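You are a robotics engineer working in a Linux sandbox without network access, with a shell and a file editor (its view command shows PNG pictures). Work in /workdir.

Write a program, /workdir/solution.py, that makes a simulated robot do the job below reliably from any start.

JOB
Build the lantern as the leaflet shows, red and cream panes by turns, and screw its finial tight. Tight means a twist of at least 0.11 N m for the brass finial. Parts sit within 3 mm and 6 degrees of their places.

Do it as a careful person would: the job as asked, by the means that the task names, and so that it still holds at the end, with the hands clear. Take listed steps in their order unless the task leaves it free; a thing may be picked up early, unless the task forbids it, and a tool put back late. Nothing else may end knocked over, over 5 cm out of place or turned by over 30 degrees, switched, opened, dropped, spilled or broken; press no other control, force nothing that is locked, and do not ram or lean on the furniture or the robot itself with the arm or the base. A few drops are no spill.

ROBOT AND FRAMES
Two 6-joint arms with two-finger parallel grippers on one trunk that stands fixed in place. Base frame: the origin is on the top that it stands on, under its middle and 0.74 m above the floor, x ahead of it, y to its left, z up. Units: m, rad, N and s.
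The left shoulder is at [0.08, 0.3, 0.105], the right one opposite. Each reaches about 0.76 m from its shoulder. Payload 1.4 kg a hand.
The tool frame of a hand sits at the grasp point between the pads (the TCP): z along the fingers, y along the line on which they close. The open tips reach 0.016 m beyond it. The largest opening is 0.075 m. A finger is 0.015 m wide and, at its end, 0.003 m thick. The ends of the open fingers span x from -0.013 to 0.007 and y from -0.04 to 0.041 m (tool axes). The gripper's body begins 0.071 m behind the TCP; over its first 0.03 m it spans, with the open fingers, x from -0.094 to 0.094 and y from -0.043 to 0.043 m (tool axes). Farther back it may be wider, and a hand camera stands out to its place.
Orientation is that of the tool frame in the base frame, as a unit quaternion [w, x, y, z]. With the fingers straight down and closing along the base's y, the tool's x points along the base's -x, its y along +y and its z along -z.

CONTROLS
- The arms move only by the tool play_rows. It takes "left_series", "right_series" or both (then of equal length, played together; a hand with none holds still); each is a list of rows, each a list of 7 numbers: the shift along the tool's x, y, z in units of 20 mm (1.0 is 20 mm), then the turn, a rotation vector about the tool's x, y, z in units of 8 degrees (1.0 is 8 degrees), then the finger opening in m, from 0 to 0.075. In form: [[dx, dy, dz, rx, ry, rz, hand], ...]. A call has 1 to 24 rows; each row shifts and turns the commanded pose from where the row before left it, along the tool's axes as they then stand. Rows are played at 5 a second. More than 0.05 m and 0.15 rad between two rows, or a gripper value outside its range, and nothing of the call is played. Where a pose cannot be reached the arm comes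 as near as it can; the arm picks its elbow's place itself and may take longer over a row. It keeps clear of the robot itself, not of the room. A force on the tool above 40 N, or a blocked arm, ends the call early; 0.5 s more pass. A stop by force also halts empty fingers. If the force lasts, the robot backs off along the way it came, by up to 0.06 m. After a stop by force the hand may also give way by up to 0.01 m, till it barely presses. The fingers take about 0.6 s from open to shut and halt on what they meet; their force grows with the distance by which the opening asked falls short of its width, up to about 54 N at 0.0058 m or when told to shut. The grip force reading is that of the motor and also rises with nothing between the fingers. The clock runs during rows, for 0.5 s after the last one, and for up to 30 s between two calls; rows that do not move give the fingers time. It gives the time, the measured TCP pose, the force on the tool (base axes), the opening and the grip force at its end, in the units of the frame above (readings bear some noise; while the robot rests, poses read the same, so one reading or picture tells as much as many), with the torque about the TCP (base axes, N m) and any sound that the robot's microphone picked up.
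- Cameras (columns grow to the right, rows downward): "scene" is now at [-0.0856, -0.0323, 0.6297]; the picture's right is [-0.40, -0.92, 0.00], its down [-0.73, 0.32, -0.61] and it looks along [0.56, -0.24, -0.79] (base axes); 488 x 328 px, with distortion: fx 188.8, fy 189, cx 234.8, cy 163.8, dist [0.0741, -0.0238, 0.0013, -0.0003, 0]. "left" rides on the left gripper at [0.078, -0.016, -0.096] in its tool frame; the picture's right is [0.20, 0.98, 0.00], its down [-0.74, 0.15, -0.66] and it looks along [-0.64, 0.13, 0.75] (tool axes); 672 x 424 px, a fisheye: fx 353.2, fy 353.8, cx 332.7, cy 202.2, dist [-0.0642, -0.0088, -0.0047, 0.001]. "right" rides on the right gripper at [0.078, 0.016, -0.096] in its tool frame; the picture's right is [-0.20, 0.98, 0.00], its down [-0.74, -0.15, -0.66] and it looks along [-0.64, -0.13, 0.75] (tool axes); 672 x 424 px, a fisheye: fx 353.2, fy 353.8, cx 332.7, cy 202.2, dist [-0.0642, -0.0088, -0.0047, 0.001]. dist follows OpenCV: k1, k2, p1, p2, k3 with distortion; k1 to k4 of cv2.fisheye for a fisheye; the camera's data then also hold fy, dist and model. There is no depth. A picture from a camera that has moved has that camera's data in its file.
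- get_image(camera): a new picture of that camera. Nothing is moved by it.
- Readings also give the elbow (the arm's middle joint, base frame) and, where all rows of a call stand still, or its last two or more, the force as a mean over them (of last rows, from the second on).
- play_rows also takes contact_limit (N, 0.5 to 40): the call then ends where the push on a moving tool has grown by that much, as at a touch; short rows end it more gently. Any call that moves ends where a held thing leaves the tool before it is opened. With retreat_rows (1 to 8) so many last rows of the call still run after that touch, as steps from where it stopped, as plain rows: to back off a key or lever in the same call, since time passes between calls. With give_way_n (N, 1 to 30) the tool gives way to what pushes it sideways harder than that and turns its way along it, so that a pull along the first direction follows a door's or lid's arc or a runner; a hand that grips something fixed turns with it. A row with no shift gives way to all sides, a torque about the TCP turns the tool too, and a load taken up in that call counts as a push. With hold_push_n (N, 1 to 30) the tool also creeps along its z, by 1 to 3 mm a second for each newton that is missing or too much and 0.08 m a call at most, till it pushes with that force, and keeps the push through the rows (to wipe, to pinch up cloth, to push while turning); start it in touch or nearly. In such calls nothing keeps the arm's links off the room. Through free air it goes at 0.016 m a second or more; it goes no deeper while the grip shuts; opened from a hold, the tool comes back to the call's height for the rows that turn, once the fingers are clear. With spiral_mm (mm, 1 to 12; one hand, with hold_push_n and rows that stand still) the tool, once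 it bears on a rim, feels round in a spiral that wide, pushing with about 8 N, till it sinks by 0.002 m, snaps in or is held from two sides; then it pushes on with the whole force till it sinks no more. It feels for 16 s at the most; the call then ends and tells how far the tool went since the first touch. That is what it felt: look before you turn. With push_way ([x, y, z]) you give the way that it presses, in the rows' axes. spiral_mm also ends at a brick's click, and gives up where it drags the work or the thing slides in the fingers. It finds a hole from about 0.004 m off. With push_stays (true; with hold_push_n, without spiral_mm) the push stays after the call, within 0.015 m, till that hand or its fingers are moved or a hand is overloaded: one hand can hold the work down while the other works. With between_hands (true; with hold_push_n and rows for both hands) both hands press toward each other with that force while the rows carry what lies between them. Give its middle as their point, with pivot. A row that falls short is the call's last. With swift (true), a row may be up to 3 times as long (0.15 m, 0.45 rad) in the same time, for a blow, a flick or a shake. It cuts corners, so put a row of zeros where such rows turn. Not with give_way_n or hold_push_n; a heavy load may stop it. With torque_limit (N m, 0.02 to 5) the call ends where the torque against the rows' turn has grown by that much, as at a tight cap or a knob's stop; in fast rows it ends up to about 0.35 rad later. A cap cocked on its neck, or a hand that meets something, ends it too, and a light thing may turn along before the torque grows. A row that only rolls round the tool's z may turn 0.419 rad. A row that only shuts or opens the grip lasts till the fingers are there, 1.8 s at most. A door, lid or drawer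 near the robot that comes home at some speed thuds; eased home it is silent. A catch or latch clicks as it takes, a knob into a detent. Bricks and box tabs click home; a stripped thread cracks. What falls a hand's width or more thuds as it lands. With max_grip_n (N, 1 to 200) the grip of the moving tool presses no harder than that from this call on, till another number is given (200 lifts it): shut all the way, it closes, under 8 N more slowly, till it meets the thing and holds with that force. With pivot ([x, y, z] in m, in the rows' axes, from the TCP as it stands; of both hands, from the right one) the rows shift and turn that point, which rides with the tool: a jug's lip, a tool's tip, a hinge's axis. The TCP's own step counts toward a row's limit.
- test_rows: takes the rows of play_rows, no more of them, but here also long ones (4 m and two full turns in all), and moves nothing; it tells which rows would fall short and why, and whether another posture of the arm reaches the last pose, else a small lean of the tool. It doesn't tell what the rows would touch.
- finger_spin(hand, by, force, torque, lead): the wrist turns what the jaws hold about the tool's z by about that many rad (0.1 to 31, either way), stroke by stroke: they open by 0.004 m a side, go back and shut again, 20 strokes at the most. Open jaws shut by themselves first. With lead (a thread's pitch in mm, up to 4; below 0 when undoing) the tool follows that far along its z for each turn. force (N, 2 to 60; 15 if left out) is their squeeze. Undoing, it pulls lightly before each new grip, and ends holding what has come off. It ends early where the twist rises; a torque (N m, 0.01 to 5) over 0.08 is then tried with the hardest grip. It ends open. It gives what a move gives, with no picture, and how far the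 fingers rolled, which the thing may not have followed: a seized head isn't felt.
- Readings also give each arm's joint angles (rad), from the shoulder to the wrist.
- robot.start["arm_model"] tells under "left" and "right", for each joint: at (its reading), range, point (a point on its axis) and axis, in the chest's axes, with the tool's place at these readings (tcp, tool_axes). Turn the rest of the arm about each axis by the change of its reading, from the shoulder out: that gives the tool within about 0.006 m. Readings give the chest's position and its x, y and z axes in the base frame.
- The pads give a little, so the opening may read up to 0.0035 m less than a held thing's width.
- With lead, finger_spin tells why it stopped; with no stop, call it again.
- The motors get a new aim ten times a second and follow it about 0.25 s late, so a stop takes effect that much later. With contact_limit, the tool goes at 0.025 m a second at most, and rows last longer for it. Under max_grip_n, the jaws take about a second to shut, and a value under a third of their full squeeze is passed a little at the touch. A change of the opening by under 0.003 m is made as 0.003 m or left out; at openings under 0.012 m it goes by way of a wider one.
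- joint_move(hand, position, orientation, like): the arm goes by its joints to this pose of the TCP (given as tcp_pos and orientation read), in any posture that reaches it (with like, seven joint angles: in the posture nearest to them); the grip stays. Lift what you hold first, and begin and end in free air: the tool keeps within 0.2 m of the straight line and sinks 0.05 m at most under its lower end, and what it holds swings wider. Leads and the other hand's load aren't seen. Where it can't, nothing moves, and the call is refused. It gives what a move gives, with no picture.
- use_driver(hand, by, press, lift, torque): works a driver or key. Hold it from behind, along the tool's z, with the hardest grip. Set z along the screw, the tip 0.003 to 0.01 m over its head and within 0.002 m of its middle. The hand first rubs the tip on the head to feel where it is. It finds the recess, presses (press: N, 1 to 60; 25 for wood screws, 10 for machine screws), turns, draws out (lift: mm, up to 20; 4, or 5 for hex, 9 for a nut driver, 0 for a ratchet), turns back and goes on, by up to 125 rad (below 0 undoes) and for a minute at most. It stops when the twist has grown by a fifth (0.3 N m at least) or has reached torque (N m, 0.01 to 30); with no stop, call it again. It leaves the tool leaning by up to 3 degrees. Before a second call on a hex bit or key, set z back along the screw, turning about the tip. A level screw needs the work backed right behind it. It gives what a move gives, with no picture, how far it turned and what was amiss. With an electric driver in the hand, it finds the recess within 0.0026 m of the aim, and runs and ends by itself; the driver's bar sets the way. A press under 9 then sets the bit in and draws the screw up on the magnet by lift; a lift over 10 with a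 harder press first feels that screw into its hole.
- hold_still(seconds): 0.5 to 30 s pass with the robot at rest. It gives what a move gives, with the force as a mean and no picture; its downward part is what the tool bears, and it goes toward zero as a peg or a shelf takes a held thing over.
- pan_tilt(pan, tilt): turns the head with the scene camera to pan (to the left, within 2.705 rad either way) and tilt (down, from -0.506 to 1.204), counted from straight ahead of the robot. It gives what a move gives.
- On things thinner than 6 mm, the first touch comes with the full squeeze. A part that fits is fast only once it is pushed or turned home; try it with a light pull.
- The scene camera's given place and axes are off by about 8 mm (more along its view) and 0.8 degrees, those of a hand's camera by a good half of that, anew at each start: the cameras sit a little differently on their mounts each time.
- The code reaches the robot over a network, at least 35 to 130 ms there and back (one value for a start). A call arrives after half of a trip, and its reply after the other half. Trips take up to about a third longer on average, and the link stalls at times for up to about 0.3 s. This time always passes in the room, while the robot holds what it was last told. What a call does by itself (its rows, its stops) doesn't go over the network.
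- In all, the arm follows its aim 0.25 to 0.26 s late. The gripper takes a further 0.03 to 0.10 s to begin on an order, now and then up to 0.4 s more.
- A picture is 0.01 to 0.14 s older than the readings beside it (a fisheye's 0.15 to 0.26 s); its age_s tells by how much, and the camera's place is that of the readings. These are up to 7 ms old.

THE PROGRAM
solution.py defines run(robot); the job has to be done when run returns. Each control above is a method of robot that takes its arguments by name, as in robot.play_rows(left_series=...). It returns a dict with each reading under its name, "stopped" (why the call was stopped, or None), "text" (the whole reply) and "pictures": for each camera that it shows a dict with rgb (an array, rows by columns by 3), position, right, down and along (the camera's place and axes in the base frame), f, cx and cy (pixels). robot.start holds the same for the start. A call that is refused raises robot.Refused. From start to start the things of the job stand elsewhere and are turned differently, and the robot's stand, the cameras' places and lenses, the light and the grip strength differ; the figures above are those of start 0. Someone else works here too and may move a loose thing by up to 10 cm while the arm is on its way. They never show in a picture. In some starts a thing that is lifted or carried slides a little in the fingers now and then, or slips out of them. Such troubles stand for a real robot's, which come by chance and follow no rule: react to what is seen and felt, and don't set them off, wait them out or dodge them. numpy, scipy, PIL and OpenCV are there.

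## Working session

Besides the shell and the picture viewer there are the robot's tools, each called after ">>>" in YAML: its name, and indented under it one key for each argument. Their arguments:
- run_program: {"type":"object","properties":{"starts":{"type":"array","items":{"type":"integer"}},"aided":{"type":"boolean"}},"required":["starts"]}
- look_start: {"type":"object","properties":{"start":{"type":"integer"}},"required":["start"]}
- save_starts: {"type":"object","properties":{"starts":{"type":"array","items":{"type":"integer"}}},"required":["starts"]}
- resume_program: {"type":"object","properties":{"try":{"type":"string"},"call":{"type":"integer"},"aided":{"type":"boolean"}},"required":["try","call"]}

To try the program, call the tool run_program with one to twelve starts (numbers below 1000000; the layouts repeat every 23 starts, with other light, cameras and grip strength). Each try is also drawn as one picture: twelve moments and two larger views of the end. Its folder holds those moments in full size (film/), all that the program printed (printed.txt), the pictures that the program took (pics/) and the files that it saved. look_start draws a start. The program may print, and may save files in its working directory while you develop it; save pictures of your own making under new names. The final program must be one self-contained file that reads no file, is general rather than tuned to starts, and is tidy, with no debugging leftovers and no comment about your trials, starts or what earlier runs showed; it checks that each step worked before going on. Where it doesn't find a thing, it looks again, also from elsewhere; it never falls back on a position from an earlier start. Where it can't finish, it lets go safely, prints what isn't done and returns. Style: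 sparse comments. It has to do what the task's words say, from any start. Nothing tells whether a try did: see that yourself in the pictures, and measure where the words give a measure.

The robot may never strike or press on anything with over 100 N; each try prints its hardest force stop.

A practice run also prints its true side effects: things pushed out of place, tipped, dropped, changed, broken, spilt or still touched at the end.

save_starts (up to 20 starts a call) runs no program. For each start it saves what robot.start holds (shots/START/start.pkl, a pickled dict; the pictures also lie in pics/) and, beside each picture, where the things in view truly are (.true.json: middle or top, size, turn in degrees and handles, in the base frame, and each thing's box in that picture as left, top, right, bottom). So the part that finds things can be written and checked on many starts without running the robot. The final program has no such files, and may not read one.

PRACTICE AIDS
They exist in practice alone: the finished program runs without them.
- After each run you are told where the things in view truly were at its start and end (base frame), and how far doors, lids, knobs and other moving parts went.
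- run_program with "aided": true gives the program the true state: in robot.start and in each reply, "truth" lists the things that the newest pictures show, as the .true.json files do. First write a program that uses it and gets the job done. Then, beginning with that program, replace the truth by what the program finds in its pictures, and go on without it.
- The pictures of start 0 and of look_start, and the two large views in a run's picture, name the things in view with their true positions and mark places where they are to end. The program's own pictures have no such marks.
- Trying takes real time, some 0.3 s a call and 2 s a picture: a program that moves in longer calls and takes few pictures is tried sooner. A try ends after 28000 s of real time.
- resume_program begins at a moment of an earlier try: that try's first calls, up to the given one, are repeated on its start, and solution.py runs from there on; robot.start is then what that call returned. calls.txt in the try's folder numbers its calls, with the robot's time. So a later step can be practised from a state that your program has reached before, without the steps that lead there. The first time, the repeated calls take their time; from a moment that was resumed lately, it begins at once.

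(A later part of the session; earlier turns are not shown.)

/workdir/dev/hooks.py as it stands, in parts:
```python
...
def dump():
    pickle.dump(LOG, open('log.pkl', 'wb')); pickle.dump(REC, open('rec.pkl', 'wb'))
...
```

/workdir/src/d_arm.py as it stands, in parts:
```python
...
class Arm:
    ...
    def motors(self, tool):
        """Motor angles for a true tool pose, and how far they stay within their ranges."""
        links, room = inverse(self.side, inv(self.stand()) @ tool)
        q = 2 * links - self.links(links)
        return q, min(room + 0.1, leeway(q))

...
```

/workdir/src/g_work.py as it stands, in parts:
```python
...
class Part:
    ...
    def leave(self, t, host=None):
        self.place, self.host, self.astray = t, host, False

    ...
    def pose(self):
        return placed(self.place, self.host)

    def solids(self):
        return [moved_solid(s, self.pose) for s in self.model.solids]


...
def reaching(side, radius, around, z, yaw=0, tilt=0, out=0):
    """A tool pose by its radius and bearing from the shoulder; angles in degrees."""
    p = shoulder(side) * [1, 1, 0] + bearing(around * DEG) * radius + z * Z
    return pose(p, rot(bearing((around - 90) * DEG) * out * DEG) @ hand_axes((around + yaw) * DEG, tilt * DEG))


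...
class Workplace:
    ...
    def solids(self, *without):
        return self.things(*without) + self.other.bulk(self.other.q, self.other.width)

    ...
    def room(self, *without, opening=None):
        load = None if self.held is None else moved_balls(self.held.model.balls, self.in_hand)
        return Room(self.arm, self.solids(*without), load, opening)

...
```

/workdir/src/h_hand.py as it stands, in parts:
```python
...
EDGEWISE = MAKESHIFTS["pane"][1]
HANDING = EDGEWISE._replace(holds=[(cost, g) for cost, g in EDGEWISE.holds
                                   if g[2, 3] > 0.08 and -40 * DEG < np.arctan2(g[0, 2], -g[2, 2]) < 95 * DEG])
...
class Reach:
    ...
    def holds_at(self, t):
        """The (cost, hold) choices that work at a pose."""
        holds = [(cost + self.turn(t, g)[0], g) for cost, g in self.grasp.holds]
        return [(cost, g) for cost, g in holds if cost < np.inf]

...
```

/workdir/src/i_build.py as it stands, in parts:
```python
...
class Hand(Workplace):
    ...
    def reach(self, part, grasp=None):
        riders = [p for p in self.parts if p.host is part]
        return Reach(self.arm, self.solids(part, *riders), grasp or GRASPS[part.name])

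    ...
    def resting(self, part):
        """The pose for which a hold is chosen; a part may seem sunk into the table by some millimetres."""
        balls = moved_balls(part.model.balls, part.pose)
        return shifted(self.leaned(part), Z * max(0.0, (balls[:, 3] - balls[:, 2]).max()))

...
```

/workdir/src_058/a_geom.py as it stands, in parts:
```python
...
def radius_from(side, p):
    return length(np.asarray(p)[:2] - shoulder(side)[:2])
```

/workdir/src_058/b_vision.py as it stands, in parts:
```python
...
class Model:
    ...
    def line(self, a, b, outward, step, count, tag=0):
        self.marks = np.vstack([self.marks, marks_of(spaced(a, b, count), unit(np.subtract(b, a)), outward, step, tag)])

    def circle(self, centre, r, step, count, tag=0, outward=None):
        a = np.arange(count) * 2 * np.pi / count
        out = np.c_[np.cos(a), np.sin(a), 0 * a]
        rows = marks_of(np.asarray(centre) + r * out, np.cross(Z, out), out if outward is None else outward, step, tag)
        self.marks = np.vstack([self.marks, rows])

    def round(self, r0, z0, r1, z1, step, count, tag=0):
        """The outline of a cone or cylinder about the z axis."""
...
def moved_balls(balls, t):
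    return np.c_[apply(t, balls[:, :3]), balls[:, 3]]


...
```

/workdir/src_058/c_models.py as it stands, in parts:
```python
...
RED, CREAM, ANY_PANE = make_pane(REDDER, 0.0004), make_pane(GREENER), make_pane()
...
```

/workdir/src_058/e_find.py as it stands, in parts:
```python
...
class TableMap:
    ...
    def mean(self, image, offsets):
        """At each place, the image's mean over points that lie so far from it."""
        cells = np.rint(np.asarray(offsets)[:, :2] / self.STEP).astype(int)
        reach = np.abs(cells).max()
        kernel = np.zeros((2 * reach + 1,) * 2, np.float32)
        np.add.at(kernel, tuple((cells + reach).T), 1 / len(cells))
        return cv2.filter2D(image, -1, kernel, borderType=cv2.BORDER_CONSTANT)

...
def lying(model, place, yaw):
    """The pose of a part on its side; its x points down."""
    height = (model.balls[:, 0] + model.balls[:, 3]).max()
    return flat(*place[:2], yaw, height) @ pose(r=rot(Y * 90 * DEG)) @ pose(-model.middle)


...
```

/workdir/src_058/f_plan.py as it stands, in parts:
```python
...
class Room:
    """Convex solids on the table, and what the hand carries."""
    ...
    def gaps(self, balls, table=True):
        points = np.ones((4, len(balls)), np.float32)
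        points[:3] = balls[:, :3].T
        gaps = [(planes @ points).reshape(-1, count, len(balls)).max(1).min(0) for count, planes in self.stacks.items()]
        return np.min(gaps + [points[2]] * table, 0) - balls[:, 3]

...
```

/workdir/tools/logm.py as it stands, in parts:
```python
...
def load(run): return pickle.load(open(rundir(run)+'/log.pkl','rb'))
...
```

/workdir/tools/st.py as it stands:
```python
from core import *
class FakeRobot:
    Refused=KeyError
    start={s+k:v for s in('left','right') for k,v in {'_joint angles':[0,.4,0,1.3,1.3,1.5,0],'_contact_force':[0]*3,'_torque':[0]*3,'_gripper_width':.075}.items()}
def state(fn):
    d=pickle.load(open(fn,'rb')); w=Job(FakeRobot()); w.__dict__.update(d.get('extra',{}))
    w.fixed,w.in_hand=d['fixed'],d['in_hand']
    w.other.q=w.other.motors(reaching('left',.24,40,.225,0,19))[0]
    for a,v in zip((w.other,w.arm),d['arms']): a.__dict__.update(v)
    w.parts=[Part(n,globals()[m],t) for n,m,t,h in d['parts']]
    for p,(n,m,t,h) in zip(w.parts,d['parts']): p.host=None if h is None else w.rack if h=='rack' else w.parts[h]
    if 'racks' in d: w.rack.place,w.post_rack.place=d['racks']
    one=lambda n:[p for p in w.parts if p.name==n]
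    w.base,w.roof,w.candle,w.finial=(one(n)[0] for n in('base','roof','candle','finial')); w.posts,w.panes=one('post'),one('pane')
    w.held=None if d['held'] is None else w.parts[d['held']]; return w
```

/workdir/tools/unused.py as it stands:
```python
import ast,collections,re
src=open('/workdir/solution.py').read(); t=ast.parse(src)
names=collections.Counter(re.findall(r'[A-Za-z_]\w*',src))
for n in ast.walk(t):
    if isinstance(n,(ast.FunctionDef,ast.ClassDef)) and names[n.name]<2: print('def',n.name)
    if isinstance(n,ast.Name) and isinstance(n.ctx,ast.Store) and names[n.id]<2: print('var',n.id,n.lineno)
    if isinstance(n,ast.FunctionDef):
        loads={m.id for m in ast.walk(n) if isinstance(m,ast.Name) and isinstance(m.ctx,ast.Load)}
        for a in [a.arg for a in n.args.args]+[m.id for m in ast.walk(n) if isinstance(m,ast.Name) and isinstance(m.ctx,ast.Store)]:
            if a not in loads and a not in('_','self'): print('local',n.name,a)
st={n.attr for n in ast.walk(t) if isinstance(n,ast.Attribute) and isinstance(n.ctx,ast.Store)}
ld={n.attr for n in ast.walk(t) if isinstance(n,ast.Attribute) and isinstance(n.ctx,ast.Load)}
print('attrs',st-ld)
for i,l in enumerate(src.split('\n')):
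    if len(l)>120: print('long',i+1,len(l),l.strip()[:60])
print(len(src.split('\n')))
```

View /workdir/view/a.png

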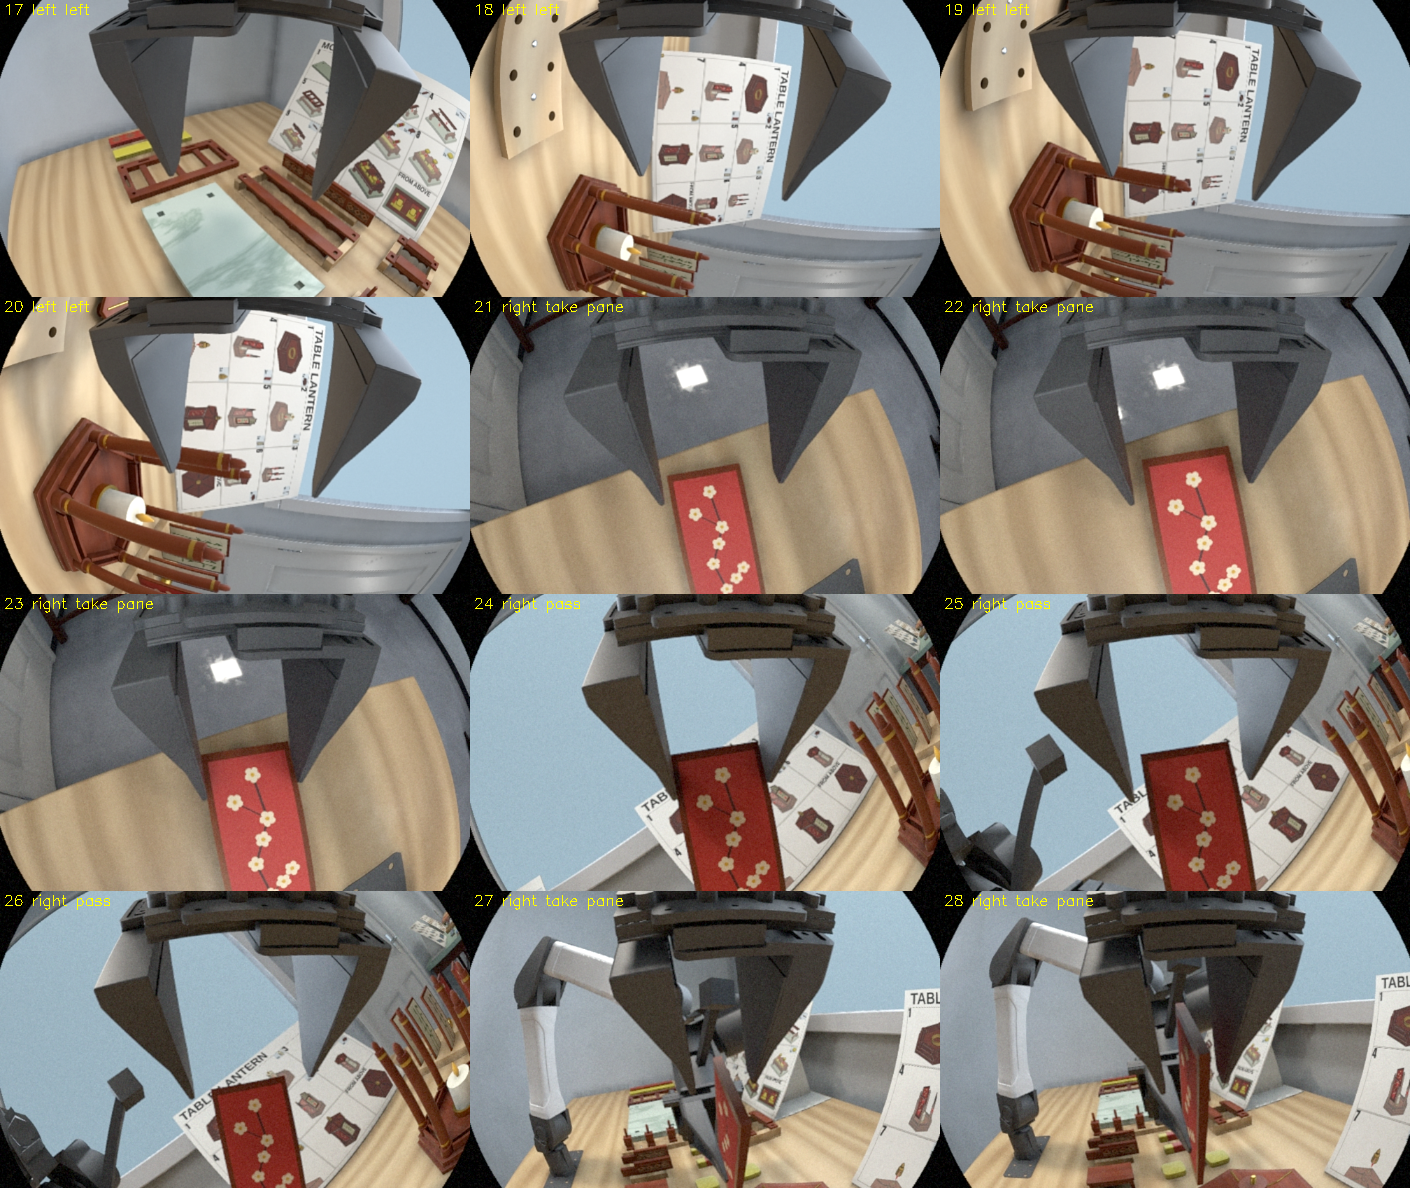

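```bash
cd /workdir; rm -rf src_059; cp -r src src_059; cd tools; cat > u10.py <<'E'
from sweep import *
w=state('/workdir/runs/058_start48/state_c496.pkl'); w.arm.q=w.arm.motors(reaching('right',.25,10,.205,0,15))[0]
p=[p for p in w.panes if p.host is None][0]; rng=np.random.default_rng(int(sys.argv[1])); room=Room(w.arm,w.solids(p)); out=[]; t0=time.time()
R=w.reach(p,EDGEWISE); hand={id(g) for c,g in HANDING.holds}
while time.time()-t0<100:
    xy=rng.uniform((.1,-.54),(.48,-.06)); a=rng.uniform(0,2*np.pi); t=lying(RED,xy,a)
    if room.gaps(moved_balls(RED.balls,t),table=False).min()<.001 or radius_from('right',np.r_[xy,0])<.09: continue
    p.leave(t); H=R.holds_at(w.resting(p)); out.append((*xy,a,2 if any(id(g) in hand for c,g in H) else 1 if H else 0))
pickle.dump(out,open(f'/tmp/map{sys.argv[1]}.pkl','wb'))
E
cat > u11.py <<'E'
from sweep import *
w=state('/workdir/runs/058_start48/state_c496.pkl'); O=np.array(sum((pickle.load(open(f,'rb')) for f in glob.glob('/tmp/map[01].pkl')),[]))
print(len(O),[(O[:,3]==k).mean().round(2) for k in range(3)])
im=np.full((1000,1100,3),255,np.uint8); P=lambda x,y:(int((-y+.0)*1800),int((.54-x)*1800))
cv2.circle(im,P(*w.base.pose[:2,3]),int(.088*1800),(60,60,120),2); cv2.circle(im,P(.06,-.3),int(.04*1800),(0,0,0),2)
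r=w.rack.pose[:2,3]; cv2.rectangle(im,P(r[0]-.135,r[1]-.04),P(r[0]+.135,r[1]+.04),(0,120,160),2)
for x,y,a,k in O:
    c=[(0,0,255),(0,170,255),(0,160,0)][int(k)]; cv2.line(im,P(x,y),P(x+.012*np.cos(a),y+.012*np.sin(a)),c,1); cv2.circle(im,P(x,y),3,c,-1)
cv2.imwrite('/workdir/view/a.png',im)
E
export OMP_NUM_THREADS=1 OPENBLAS_NUM_THREADS=1; (python3 u10.py 0 & python3 u10.py 1; wait); python3 u11.py; grep -h "^! truth" /workdir/runs/04*/trace.txt /workdir/runs/04*/printed.txt | sort | uniq | cut -c1-200; grep -l "DROP" /workdir/runs/*/trace.txt
```

```text
976 [np.float64(0.06), np.float64(0.35), np.float64(0.59)]
/workdir/runs/043_start17/trace.txt
/workdir/runs/043_start2/trace.txt
/workdir/runs/044_start34/trace.txt
/workdir/runs/047_start38/trace.txt
/workdir/runs/048_start46/trace.txt
/workdir/runs/048_start50/trace.txt
/workdir/runs/049_start46/trace.txt
/workdir/runs/049_start50/trace.txt
/workdir/runs/050_start48/trace.txt
/workdir/runs/050_start73/trace.txt
/workdir/runs/051_start48/trace.txt
/workdir/runs/057_start48/trace.txt
/workdir/runs/057_start49/trace.txt
```

View /workdir/view/a.png

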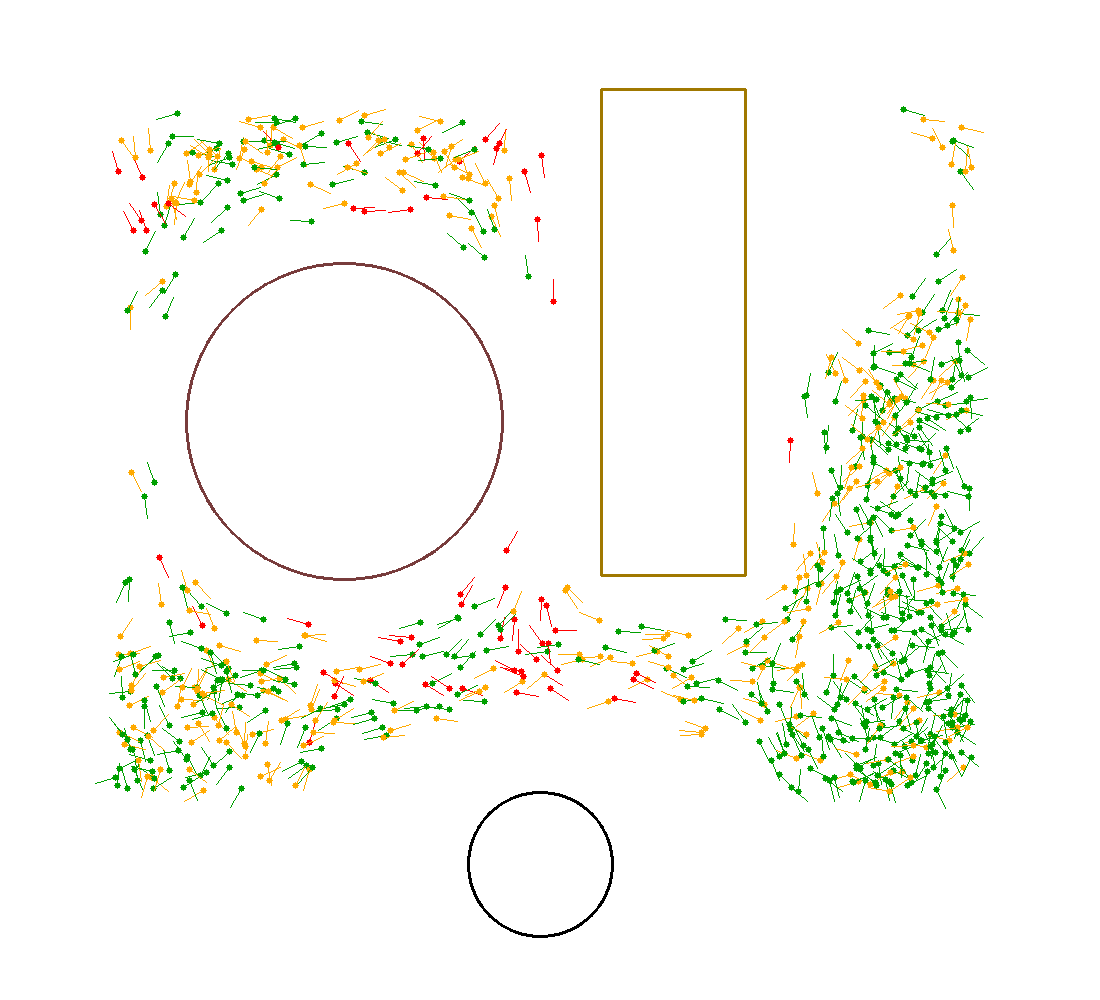

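```bash
cd /workdir; ls; ls src tools dev; cat tools/build.sh; wc -l src/*; diff -r src src_059 && echo same
```

```text
__pycache__
dev
pics
runs
shots
solution.py
src
src_040
src_041
src_043
src_047
src_050
src_052
src_056
src_058
src_059
start0
tools
view
dev:
drop.py
e1.py
e10.py
e2.py
e3.py
e4.py
e5.py
e6.py
e7.py
e8.py
e9.py
fin.py
hooks.py
lib0.py
lib1.py
p1.py
p10.py
p11.py
p12.py
p13.py
p14.py
p15.py
p16.py
p17.py
p18.py
p19.py
p2.py
p20.py
p21.py
p22.py
p23.py
p24.py
p3.py
p4.py
p5.py
p6.py
p7.py
p8.py
p9.py
trace.py

src:
a_geom.py
b_vision.py
c_models.py
d_arm.py
e_find.py
f_plan.py
g_work.py
h_hand.py
i_build.py
j_finial.py
k_job.py
z_run.py

tools:
brief.py
build.sh
bundle.py
cam.py
core.py
crop.py
ed.py
ends.py
fake.py
feas.py
fitbase0.py
fits.py
held.py
kin.py
lf.py
logm.py
mont.py
off.py
panes.py
patt.py
patt2.py
pe.py
pm.py
pm2.py
reach.py
rec.py
rect.py
replay.py
slant.py
slant2.py
slides.py
st.py
stray1.py
stray2.py
surv.py
sweep.py
t1.py
t10.py
t11.py
t12.py
t13.py
t14.py
t15.py
t16.py
t17.py
t18.py
t19.py
t2.py
t20.py
t21.py
t22.py
t23.py
t24.py
t25.py
t26.py
t27.py
t28.py
t3.py
t30.py
t31.py
t32.py
t33.py
t34.py
t35.py
t36.py
t4.py
t5.py
t6.py
t7.py
t8.py
t9.py
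topv.py
u10.py
u11.py
u4.py
u6.py
u7.py
u8.py
u9.py
unused.py
wb.py
wb2.py
wb3.py
wb4.py
#!/bin/bash
cd /workdir
if [ -z "$1" ]; then cat src/[a-z]_*.py > solution.py; else cat src/[a-y]_*.py dev/hooks.py "${@/#/dev/}" > solution.py; fi
python3 -m py_compile solution.py
   170 src/a_geom.py
   382 src/b_vision.py
   212 src/c_models.py
   267 src/d_arm.py
   344 src/e_find.py
   164 src/f_plan.py
   310 src/g_work.py
   216 src/h_hand.py
   559 src/i_build.py
    91 src/j_finial.py
    83 src/k_job.py
     7 src/z_run.py
  2805 total
same
```

```bash
cd /workdir; tools/build.sh; cd tools; python3 unused.py; cd ..; awk 'length>120' solution.py | wc -l; sed -n 1,560p solution.py
```

```text
def run
attrs set()
2806
0
"""Builds the table lantern: candle, six posts, red panes, cream panes, roof, finial.

The right hand does the work. Every part is placed by fitting a model of it to
pictures, since the arm's own readings are off by several millimetres and degrees.
"""
import collections
import contextlib
import copy
import functools
import itertools

import cv2
import numpy as np
from scipy.ndimage import gaussian_filter, map_coordinates
from scipy.optimize import least_squares
from scipy.spatial.transform import Rotation

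MM = 1e-3
DEG = np.pi / 180
X, Y, Z = np.eye(3)


# ---------------------------------------------------------------- rigid motions

def unit(v):
    v = np.asarray(v, float)
    return v / (np.linalg.norm(v, axis=-1, keepdims=True) + 1e-15)


def length(v):
    return float(np.linalg.norm(v))


def skew(v):
    return np.array([[0, -v[2], v[1]], [v[2], 0, -v[0]], [-v[1], v[0], 0.0]])


def rot(v):
    return cv2.Rodrigues(np.array(v, float))[0]


def rotvec(r):
    return Rotation.from_matrix(r[:3, :3]).as_rotvec()


def pose(p=(0, 0, 0), r=None):
    t = np.eye(4)
    t[:3, 3] = p
    if r is not None:
        t[:3, :3] = r
    return t


def flat(x, y, yaw=0.0, z=0.0):
    return pose((x, y, z), rot(Z * yaw))


def inv(t):
    return pose(-t[:3, :3].T @ t[:3, 3], t[:3, :3].T)


def apply(t, points):
    return np.asarray(points) @ t[:3, :3].T + t[:3, 3]


def shifted(t, d):
    return pose(d) @ t


def nudged(t, d):
    """The pose shifted by d[:3] and turned by d[3:], in its own axes."""
    return t @ pose(d[:3], rot(d[3:]))


def gap(a, b):
    """The nudge that takes pose a to pose b."""
    d = inv(a) @ b
    return np.r_[d[:3, 3], rotvec(d)]


def turned(t, v, about):
    return pose(about) @ pose(r=rot(v)) @ pose(-np.asarray(about)) @ t


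def swing(a, b):
    """The smallest turn that takes direction a to direction b."""
    axis = np.cross(a, b)
    return unit(axis) * np.arctan2(length(axis), np.dot(a, b))


def wrap(a, period=2 * np.pi):
    return (a + period / 2) % period - period / 2


def heading(v):
    return float(np.arctan2(v[1], v[0]))


def bearing(a):
    return np.array([np.cos(a), np.sin(a), 0.0])


def lean(t):
    return float(np.arccos(np.clip(t[2, 2], -1, 1)))


def hand_axes(yaw, tilt=0.0):
    """Fingers down, then tilted towards the heading yaw; the camera is behind."""
    return rot(Z * yaw) @ rot(-Y * tilt) @ np.diag([-1.0, 1.0, -1.0])


# ---------------------------------------------------------------- arm kinematics

JOINT_RANGE = np.array([[-2.583, 3.019], [-1.536, 2.059], [0.035, 3.054],
                        [-1.536, 1.536], [0.035, 3.107], [-2.059, 2.059]])
SIGN = {"right": 1.0, "left": -1.0}
UPPER_ARM, FOREARM, WRIST = 0.264, np.array([-0.06, 0.0, 0.245]), 0.074
HAND = np.array([0.044, 0.0, 0.1663])


def shoulder(side):
    return np.array([0.06, -0.3 * SIGN[side], 0.105])


def chain(side, q):
    """The tool's pose, a point on each joint's axis, and the axes."""
    s = SIGN[side]
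    r1 = rot(Z * s * q[0])
    p1 = shoulder(side)
    p2 = p1 + r1[:, 0] * 0.02
    p3 = p2 + r1 @ rot(Y * q[1])[:, 2] * UPPER_ARM
    p4 = p3 + r1 @ rot(Y * (q[1] + q[2])) @ FOREARM
    r4 = r1 @ rot(Y * (q[1] + q[2] + q[3]))
    p5 = p4 + r4[:, 2] * WRIST
    r6 = r4 @ rot(X * s * (q[4] - np.pi / 2)) @ rot(Z * s * q[5])
    axes = np.array([s * Z, r1[:, 1], r1[:, 1], r1[:, 1], s * r4[:, 0], s * r6[:, 2]])
    return pose(p5 + r6 @ HAND, r6), np.array([p1, p2, p3, p4, p5, p5]), axes


def forward(side, q):
    return chain(side, q)[0]


def inverse(side, t):
    """Joint angles for a tool pose, and how far they stay within their ranges."""
    s = SIGN[side]
    w = t[:3, 3] - t[:3, :3] @ HAND - shoulder(side)
    a = heading(w)
    m = rot(-Z * a) @ t[:3, :3]
    sway = np.arcsin(np.clip(m[1, 2], -1, 1))
    pitch = np.arctan2(m[0, 2], m[2, 2]) % (2 * np.pi)
    roll = heading(((rot(Y * pitch) @ rot(-X * sway)).T @ m)[:, 0])
    u = np.hypot(w[0], w[1]) - 0.02 - WRIST * np.sin(pitch)
    v = w[2] - WRIST * np.cos(pitch)
    fore = length(FOREARM)
    c = (u * u + v * v - UPPER_ARM ** 2 - fore ** 2) / (2 * UPPER_ARM * fore)
    bend = np.arccos(np.clip(c, -1, 1))
    q2 = np.arctan2(u, v) - np.arctan2(fore * np.sin(bend), UPPER_ARM + fore * np.cos(bend))
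    q3 = bend + np.arctan2(-FOREARM[0], FOREARM[2])
    q = np.array([s * a, q2, q3, pitch - q2 - q3, np.pi / 2 - s * sway, s * roll])
    room = min((q - JOINT_RANGE[:, 0]).min(), (JOINT_RANGE[:, 1] - q).min(), 2 * (0.96 - c))
    return q, room


def bearing_from(side, p):
    return heading(np.asarray(p)[:2] - shoulder(side)[:2])


def radius_from(side, p):
    return length(np.asarray(p)[:2] - shoulder(side)[:2])


# ---------------------------------------------------------------- pictures

def ramp(x, low, high):
    return np.clip((x - low) / (high - low), 0, 1)


# Pictures are balanced to give the table this colour. Materials then go by the log of red over green,
# the log of green over blue, and the brightness.
TABLE_COLOUR = np.array([112.0, 91.0, 68.0])
TINTS = {
    "wood": lambda u, v, b: ramp(u, 0.33, 0.47),
    "brass": lambda u, v, b: ramp(v - u, 0.25, 0.5) * ramp(b, 20, 35),
    "white": lambda u, v, b: ramp(u + v, 0.34, 0.24) * ramp(b, 45, 70),
    "red": lambda u, v, b: ramp(u - v, 0.55, 0.8),
}


class Picture:
    def __init__(self, data):
        self.rgb = np.asarray(data["rgb"], np.float32)
        self.soft = cv2.GaussianBlur(self.rgb, (0, 0), 0.6)
        u, _, v = np.linalg.svd(np.array([data["right"], data["down"], data["along"]], float).T)
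        self.read = pose(data["position"], u @ v)
        self.pose = self.read
        self.f = np.array([data["f"], data.get("fy", data["f"])], float)
        self.c = np.array([data["cx"], data["cy"]], float)
        self.k = np.r_[np.asarray(data.get("dist", []), float), np.zeros(5)][:5]
        self.fisheye = data.get("model") == "fisheye"
        self.size = np.array(self.rgb.shape[1::-1])
        self.blind = np.zeros(self.rgb.shape[:2], np.uint8)
        self.tints = {}

    def balance(self, gains):
        self.rgb, self.soft, self.tints = self.rgb * np.float32(gains), self.soft * np.float32(gains), {}

    def tint(self, name):
        """How much each pixel looks like a material, from 0 to 1."""
        if name not in self.tints:
            r, g, b = np.moveaxis(np.log(self.soft + 4), -1, 0)
            self.tints[name] = TINTS[name](r - g, g - b, self.soft.max(2)).astype(np.float32)
        return self.tints[name]

    def pixels(self, c):
        """Pixels of points given in the camera's axes."""
        k = self.k
        if self.fisheye:
            r = np.hypot(c[..., 0], c[..., 1]) + 1e-12
            t = np.minimum(np.arctan2(r, c[..., 2]), 1.35)
            s = t * t
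            m = c[..., :2] * (t * (1 + s * (k[0] + s * (k[1] + s * (k[2] + s * k[3])))) / r)[..., None]
        else:
            x, y = (c[..., i] / np.maximum(c[..., 2], 1e-3) for i in (0, 1))
            s = np.minimum(x * x + y * y, 3.0)
            g = 1 + s * (k[0] + s * (k[1] + s * k[4]))
            m = np.stack([x * g + 2 * k[2] * x * y + k[3] * (s + 2 * x * x),
                          y * g + 2 * k[3] * x * y + k[2] * (s + 2 * y * y)], -1)
        return m * self.f + self.c

    def project(self, points):
        return self.pixels(apply(inv(self.pose), points))

    def rays(self, uv):
        """Unit rays through pixels, in the camera's axes."""
        uv = np.asarray(uv, float)
        m = (uv - self.c) / self.f
        for _ in range(25):
            if self.fisheye:
                t = np.linalg.norm(m, axis=-1, keepdims=True)
                c = np.concatenate([unit(m) * np.sin(t), np.cos(t)], -1)
            else:
                c = unit(np.concatenate([m, np.ones_like(m[..., :1])], -1))
            m = m + 0.8 * (uv - self.pixels(c)) / self.f
        return c

    def project_at(self, poses, points):
        t = inv(self.pose) @ np.asarray(poses)
        return self.pixels(points @ t[:, :3, :3].transpose(0, 2, 1) + t[:, None, :3, 3])

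    def on_level(self, uv, z):
        d = self.rays(uv) @ self.pose[:3, :3].T
        return self.pose[:3, 3] + d * ((z - self.pose[2, 3]) / np.minimum(d[..., 2], -1e-3))[..., None]

    def usable(self, uv, border=4):
        inside = ((uv > border) & (uv < self.size - 1 - border)).all(-1)
        if self.fisheye:
            inside &= np.linalg.norm(uv - self.c, axis=-1) < 0.49 * self.size[0]
        i = np.clip(np.rint(uv), 0, self.size - 1).astype(int)
        return inside & (self.blind[i[..., 1], i[..., 0]] == 0)

    def sample(self, uv, image=None):
        image = self.soft if image is None else image
        m = np.ascontiguousarray(uv, np.float32).reshape(-1, 2)
        count = len(m)
        m = np.vstack([m, np.zeros((-count % 512 + 512, 2), np.float32)]).reshape(-1, 512, 2)
        out = cv2.remap(image, m, None, cv2.INTER_LINEAR, borderMode=cv2.BORDER_REPLICATE)
        return out.reshape((-1,) + image.shape[2:])[:count].reshape(uv.shape[:-1] + image.shape[2:])


# ---------------------------------------------------------------- models and their fit

# Colour steps across an edge, seen from its inner side to its outer side.
BRIGHTER = np.array([0.33, 0.33, 0.33])
GREENER = np.array([0.0, 1.0, 0.0])
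BLUER = np.array([-0.5, 0.0, 1.3])
REDDER = np.array([1.5, -1.0, -0.5])
TO_BRASS = np.array([-0.1, 1.2, -0.6])
ANY = np.zeros(3)
OUTER, HEAD, SILK = 1, 2, 3


def marks_of(points, along, outward, step, tag):
    """Rows of point, direction, outer side, colour step and tag."""
    n = len(points)
    return np.hstack([np.broadcast_to(a, (n, 3)) for a in (points, along, outward, step)] + [np.full((n, 1), tag)])


def spaced(a, b, count):
    a, b = np.asarray(a, float), np.asarray(b, float)
    return a + (b - a) * (np.arange(count)[:, None] + 0.5) / count


class Model:
    """Edges to look for, convex solids that hide them, balls (x, y, z, radius) for its bulk, and points of a tint."""

    def __init__(self, tint="wood"):
        self.marks = np.zeros((0, 13))
        self.contours = []
        self.solids = []
        self.balls = np.zeros((0, 4))
        self.tint, self.tinted = tint, np.zeros((0, 3))

    def line(self, a, b, outward, step, count, tag=0):
        self.marks = np.vstack([self.marks, marks_of(spaced(a, b, count), unit(np.subtract(b, a)), outward, step, tag)])

    def circle(self, centre, r, step, count, tag=0, outward=None):
        a = np.arange(count) * 2 * np.pi / count
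        out = np.c_[np.cos(a), np.sin(a), 0 * a]
        rows = marks_of(np.asarray(centre) + r * out, np.cross(Z, out), out if outward is None else outward, step, tag)
        self.marks = np.vstack([self.marks, rows])

    def round(self, r0, z0, r1, z1, step, count, tag=0):
        """The outline of a cone or cylinder about the z axis."""
        r, z = spaced((r0, z0), (r1, z1), count).T
        slope = (r1 - r0) / (z1 - z0)

        def contour(eye):
            c = (r + slope * (eye[2] - z)) / max(length(eye[:2]), 1e-6)
            ok = np.tile(np.abs(c) < 0.95, 2)
            a = heading(eye) + np.outer([-1, 1], np.arccos(c.clip(-1, 1))).ravel()
            out = np.c_[np.cos(a), np.sin(a), 0 * a]
            points = out * np.tile(r, 2)[:, None] + np.outer(np.tile(z, 2), Z)
            return marks_of(points, unit(Z + slope * out), out, step, tag)[ok]

        self.contours.append(contour)

    def rim(self, r, z, below, above, step, count, tag=0):
        """A round edge between faces with (r, z) normals, which counts where just one of them is seen."""
        a = np.arange(count) * 2 * np.pi / count
        out = np.c_[np.cos(a), np.sin(a), 0 * a]
        points, faces = out * r + z * Z, [out * n[0] + Z * n[1] for n in (below, above)]
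        rows = marks_of(points, np.cross(Z, out), sum(faces), step, tag)
        self.contours.append(lambda eye: rows[np.prod([((eye - points) * n).sum(1) for n in faces], 0) < 0])

    def lathe(self, profile, step, spacing):
        """A solid turned about the z axis, from (r, z) points in mm that go up its side."""
        p = np.array([(0, profile[0][1])] + profile + [(0, profile[-1][1])]) * MM
        normals = unit(np.diff(p, axis=0)[:, ::-1] * [1, -1])
        for (r0, z0), (r1, z1), below, above in zip(p[1:], p[2:], normals, normals[1:]):
            if below[0] * above[1] - below[1] * above[0] > 0:
                self.rim(r0, z0, below, above, step, 4 + int(r0 / 0.0004), OUTER)
            if z1 > z0:
                self.round(r0, z0, r1, z1, step, 1 + int((z1 - z0) / spacing), OUTER)
                self.prism((0, 0), r0, z0, r1, z1, 16 if max(r0, r1) > 0.005 else 8)

    def rod(self, a, b, r, step, count, tag=0):
        points, along = np.tile(spaced(a, b, count), (2, 1)), unit(np.subtract(b, a))
        sides = np.repeat([-1.0, 1.0], count)[:, None]

        def contour(eye):
            out = unit(np.cross(along, eye - points)) * sides
            return marks_of(points + r * out, along, out, step, tag)

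        self.contours.append(contour)

    def crease(self, a, b, face, other, step, count, tag=0):
        """An edge between two faces, which counts where just one of them is seen."""
        rows = marks_of(spaced(a, b, count), unit(np.subtract(b, a)), np.add(face, other), step, tag)
        self.contours.append(lambda eye: rows[:count * int(np.dot(face, eye - a) * np.dot(other, eye - a) < 0)])

    def prism(self, centre, r0, z0, r1, z1, sides=12):
        a = (np.arange(sides) + 0.5) * 2 * np.pi / sides
        c = np.cos(np.pi / sides)

        def walls(r, slope):
            n = np.c_[np.cos(a), np.sin(a), np.full(sides, -slope)]
            return np.c_[n, n[:, :2] @ np.asarray(centre)[:2] + r * c - slope * z0] / np.hypot(1, slope)

        slope = (r1 - r0) / (z1 - z0) * c
        bounds = [walls(max(r0, r1), 0.0)] * int(abs(slope) > 1)
        self.solids.append(np.vstack([walls(r0, slope), *bounds, [0, 0, 1, z1], [0, 0, -1, -z0]]))

    def box(self, low, high, t=np.eye(4)):
        self.solids.append(box_solid(low, high, t))

    def include(self, other, t):
        def contour(eye):
            m = other.seen_from(apply(inv(t), eye))
            return np.hstack([apply(t, m[:, :3]), m[:, 3:6] @ t[:3, :3].T, m[:, 6:9] @ t[:3, :3].T, m[:, 9:]])

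        self.contours.append(contour)
        self.solids += [moved_solid(s, t) for s in other.solids]
        return self

    @property
    def middle(self):
        return Z * (self.tinted[:, 2].min() + self.tinted[:, 2].max()) / 2

    def seen_from(self, eye):
        return np.vstack([self.marks] + [contour(eye) for contour in self.contours])


def strung(a, b, count, radius=0.0):
    t = np.arange(count)[:, None] / (count - 1)
    return np.hstack([np.asarray(a) * (1 - t) + np.asarray(b) * t, np.full((count, 1), radius)])


def moved_balls(balls, t):
    return np.c_[apply(t, balls[:, :3]), balls[:, 3]]


def box_solid(low, high, t=np.eye(4)):
    return moved_solid(np.c_[np.vstack([np.eye(3), -np.eye(3)]), np.r_[high, -np.asarray(low)]], t)


def moved_solid(planes, t):
    n = planes[:, :3] @ t[:3, :3].T
    return np.c_[n, planes[:, 3] + n @ t[:3, 3]]


def hidden(points, eye, solids, grow=-0.0003):
    out = np.zeros(len(points), bool)
    d = eye - points
    for s in solids:
        k = d @ s[:, :3].T
        k[np.abs(k) < 1e-12] = 1e-12
        t = (s[:, 3] + grow - points @ s[:, :3].T) / k
        out |= np.where(k < 0, t, 0).max(1).clip(0) < np.where(k > 0, t, 1).min(1).clip(None, 1)
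    return out


def find_edges(pic, uv, normal, step, reach):
    """For each mark the offset along its normal of the best colour step, and its strength."""
    s = np.arange(-reach - 1.5, reach + 1.51, 0.5)
    along = normal[:, ::-1] * [1, -1]
    grid = (uv[:, None, None] + normal[:, None, None] * s[None, :, None, None]
            + along[:, None, None] * np.array([-1.2, 0, 1.2])[None, None, :, None])
    v = pic.sample(grid).mean(2)
    rise = v[:, 4:] - v[:, :-4]
    signed = np.abs(step).sum(1) > 0
    g = np.where(signed[:, None], (rise * step[:, None]).sum(2), np.linalg.norm(rise, axis=2) * 0.6)
    s = s[2:-2]
    peak = np.zeros_like(g, bool)
    peak[:, 1:-1] = (g[:, 1:-1] >= g[:, :-2]) & (g[:, 1:-1] > g[:, 2:])
    strength = g / (6 + 0.1 * v[:, 2:-2].mean(2))
    merit = np.where(peak, np.tanh(np.maximum(strength, 0) / 2.5) * np.exp(-0.5 * (s / (0.9 * reach)) ** 2), 0)
    k = merit.argmax(1).clip(1, len(s) - 2)
    i = np.arange(len(uv))
    a, b, c = g[i, k - 1], g[i, k], g[i, k + 1]
    fine = np.clip(0.5 * (a - c) / np.minimum(a - 2 * b + c, -1e-6), -0.5, 0.5)
    return s[k] + 0.5 * fine, np.where(merit[i, k] > 0, strength[i, k], 0)


# A model's pose in the base frame, what the edges tell about it (own axes), the share of marks met and their number.
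Fit = collections.namedtuple("Fit", "pose info match seen")


def outline(pic, model, t, others=()):
    """The marks of a model that a picture should show."""
    to_cam = inv(pic.pose) @ t
    eye = inv(to_cam)[:3, 3]
    marks = model.seen_from(eye)
    marks = marks[pic.usable(pic.pixels(apply(to_cam, marks[:, :3])))]
    marks = marks[~hidden(marks[:, :3], eye, model.solids)]
    beside = marks[:, :3] + 0.0004 * unit(marks[:, 6:9])
    behind = beside + 0.004 * unit(beside - eye)
    if OUTER in marks[:, 12]:
        marks = marks[(marks[:, 12] != OUTER) | ~hidden(behind, 2 * beside - eye, model.solids, 0.0)]
    if len(others) and len(marks):
        marks = marks[~hidden(apply(t, marks[:, :3]), pic.pose[:3, 3], others, 0.0015)]
    return marks


def edge_rows(pic, marks, t, reach):
    to_cam = inv(pic.pose) @ t
    r = to_cam[:3, :3]
    c = apply(to_cam, marks[:, :3])
    uv = pic.pixels(c)
    slope = np.stack([(pic.pixels(c + 1e-5 * r[:, i]) - uv) / 1e-5 for i in range(3)], -1)
    normal = unit(np.einsum("nij,nj->ni", slope, marks[:, 3:6]))[:, ::-1] * [1, -1]
    side = np.einsum("ni,nij,nj->n", normal, slope, marks[:, 6:9])
    normal = normal * np.where(side < 0, -1, 1)[:, None]
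    offset, strength = find_edges(pic, uv, normal, marks[:, 9:12], reach)
    g = np.einsum("ni,nij->nj", normal, slope)
    return np.hstack([g, np.cross(marks[:, :3], g)]), offset, strength


def fit(pics, model, guess, spread, reaches=(4, 3, 2, 2, 1.5), others=(), start=None):
    """Fits a model to the edges in pictures; spread is the guess's 6 x 6 covariance or deviations."""
    pics = pics if isinstance(pics, (list, tuple)) else [pics]
    spread = np.asarray(spread, float)
    prior = np.linalg.inv(spread if spread.ndim == 2 else np.diag(spread ** 2 + 1e-14))
    t = guess if start is None else start
    for n, reach in enumerate(reaches):
        if n % 2 == 0:
            marks = [outline(p, model, t, others) for p in pics]
        rows = [edge_rows(p, m, t, reach) for p, m in zip(pics, marks) if len(m)]
        if not rows:
            return Fit(t, np.zeros((6, 6)), 0.0, 0)
        jac, offset, strength = (np.concatenate(a) for a in zip(*rows))
        trust = np.clip((strength - 0.35) / 1.2, 0, 1) / 0.6 ** 2
        d = np.zeros(6)
        for scale in np.geomspace(reach, max(0.5, 0.25 * reach), 5):
            w = trust / (1 + ((offset - jac @ d) / scale) ** 2) ** 2
            info = jac.T @ (jac * w[:, None])
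            d = np.linalg.solve(info + prior, jac.T @ (w * offset) + prior @ gap(t, guess))
        t = nudged(t, d)
    hits = (np.abs(offset - jac @ d) < 0.8) & (strength > 0.6)
    return Fit(t, info, float(hits.mean()), len(hits))


def sweep(pic, model, poses, blur=2.0, others=(), around=None, tag=None):
    """How well the model's edges, or those with a tag, meet the picture's at each of many nearby poses."""
    around = poses[len(poses) // 2] if around is None else around
    marks = outline(pic, model, around, others)
    marks = marks if tag is None else marks[marks[:, 12] == tag]
    if len(marks) < 8:
        return np.zeros(len(poses))
    marks = marks[::max(1, len(marks) // 160)]
    image = cv2.GaussianBlur(pic.rgb, (0, 0), blur * 0.6)
    to_cam = inv(pic.pose)
    base = apply(to_cam @ around, marks[:, :3])
    r = (to_cam @ around)[:3, :3]
    uv = pic.pixels(base)
    normal = unit(pic.pixels(base + 1e-5 * marks[:, 3:6] @ r.T) - uv)[:, ::-1] * [1, -1]
    side = ((pic.pixels(base + 1e-5 * marks[:, 6:9] @ r.T) - uv) * normal).sum(1)
    normal = normal * np.where(side < 0, -blur, blur)[:, None] * 0.75
    uv = pic.project_at(poses, marks[:, :3])
    a, b = pic.sample(uv - normal, image), pic.sample(uv + normal, image)
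    signed = np.abs(marks[:, 9:12]).sum(1) > 0
    g = np.where(signed, ((b - a) * marks[:, 9:12]).sum(2), 0.4 * np.linalg.norm(b - a, axis=2))
    return (np.tanh(g / (12 + 0.1 * (a + b).mean(2))) * pic.usable(uv)).mean(1)


def spread_at(frame, deviations, t):
    """The root of the covariance of pose t, where it is uncertain along and about another frame's axes."""
    r, p = (inv(t) @ frame)[:3, :3], (inv(t) @ frame)[:3, 3]
    return np.block([[r, skew(p) @ r], [0 * r, r]]) * deviations


def narrow_down(score, guess, frame, deviations, count):
    """The best poses round a guess, by deviations along and about a frame's axes, searched coarsely at first."""
    rng, in_frame, best, kept = np.random.default_rng(0), inv(frame) @ guess, guess, np.zeros((1, 6))
    for blur, noise in ((9, 1.2), (7, 0.5), (5, 0.25), (3.5, 0.12), (2.5, 0.06)):
        tries = np.vstack([kept, kept[np.arange(count) % len(kept)] + noise * rng.normal(size=(count, 6))])
        moves = np.tile(np.eye(4), (len(tries), 1, 1))
        moves[:, :3, 3] = (tries * deviations)[:, :3]
        moves[:, :3, :3] = Rotation.from_rotvec((tries * deviations)[:, 3:]).as_matrix()
        poses = frame @ moves @ in_frame
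        order = np.argsort(0.002 * (tries ** 2).sum(1) - score(poses, blur, best))[:40]
        kept, best = tries[order], poses[order[0]]
    return poses[order]


def hunt(pic, model, guess, frame, deviations, others=(), count=2500):
    """Fits a model that may be far from its guess."""
    poses = narrow_down(lambda poses, blur, best: sweep(pic, model, poses, blur, others, best),
                        guess, frame, deviations, count)
    root = spread_at(frame, deviations, poses[0])
    fits = [fit(pic, model, t, root @ root.T / 9, (6, 5, 4, 3, 2, 2, 1.5), others) for t in poses[:30:10]]
    return max(fits, key=lambda f: f.match)


# ---------------------------------------------------------------- the parts

BASE_R, SOCKET_R, SOCKET_TOP, FLOOR, RING_TOP = 0.0919, 0.072, 0.031, 0.019, 0.028
SLOT_R, SLOT_FLOOR = SOCKET_R * np.cos(30 * DEG), 0.018
POST_LENGTH, CANDLE_TOP, FINIAL_R = 0.146, 0.0455, 0.0125
ROOF_Z, HUB_R, HUB_TOP, STUD_TOP = 0.153, 0.0148, 0.058, 0.068
```

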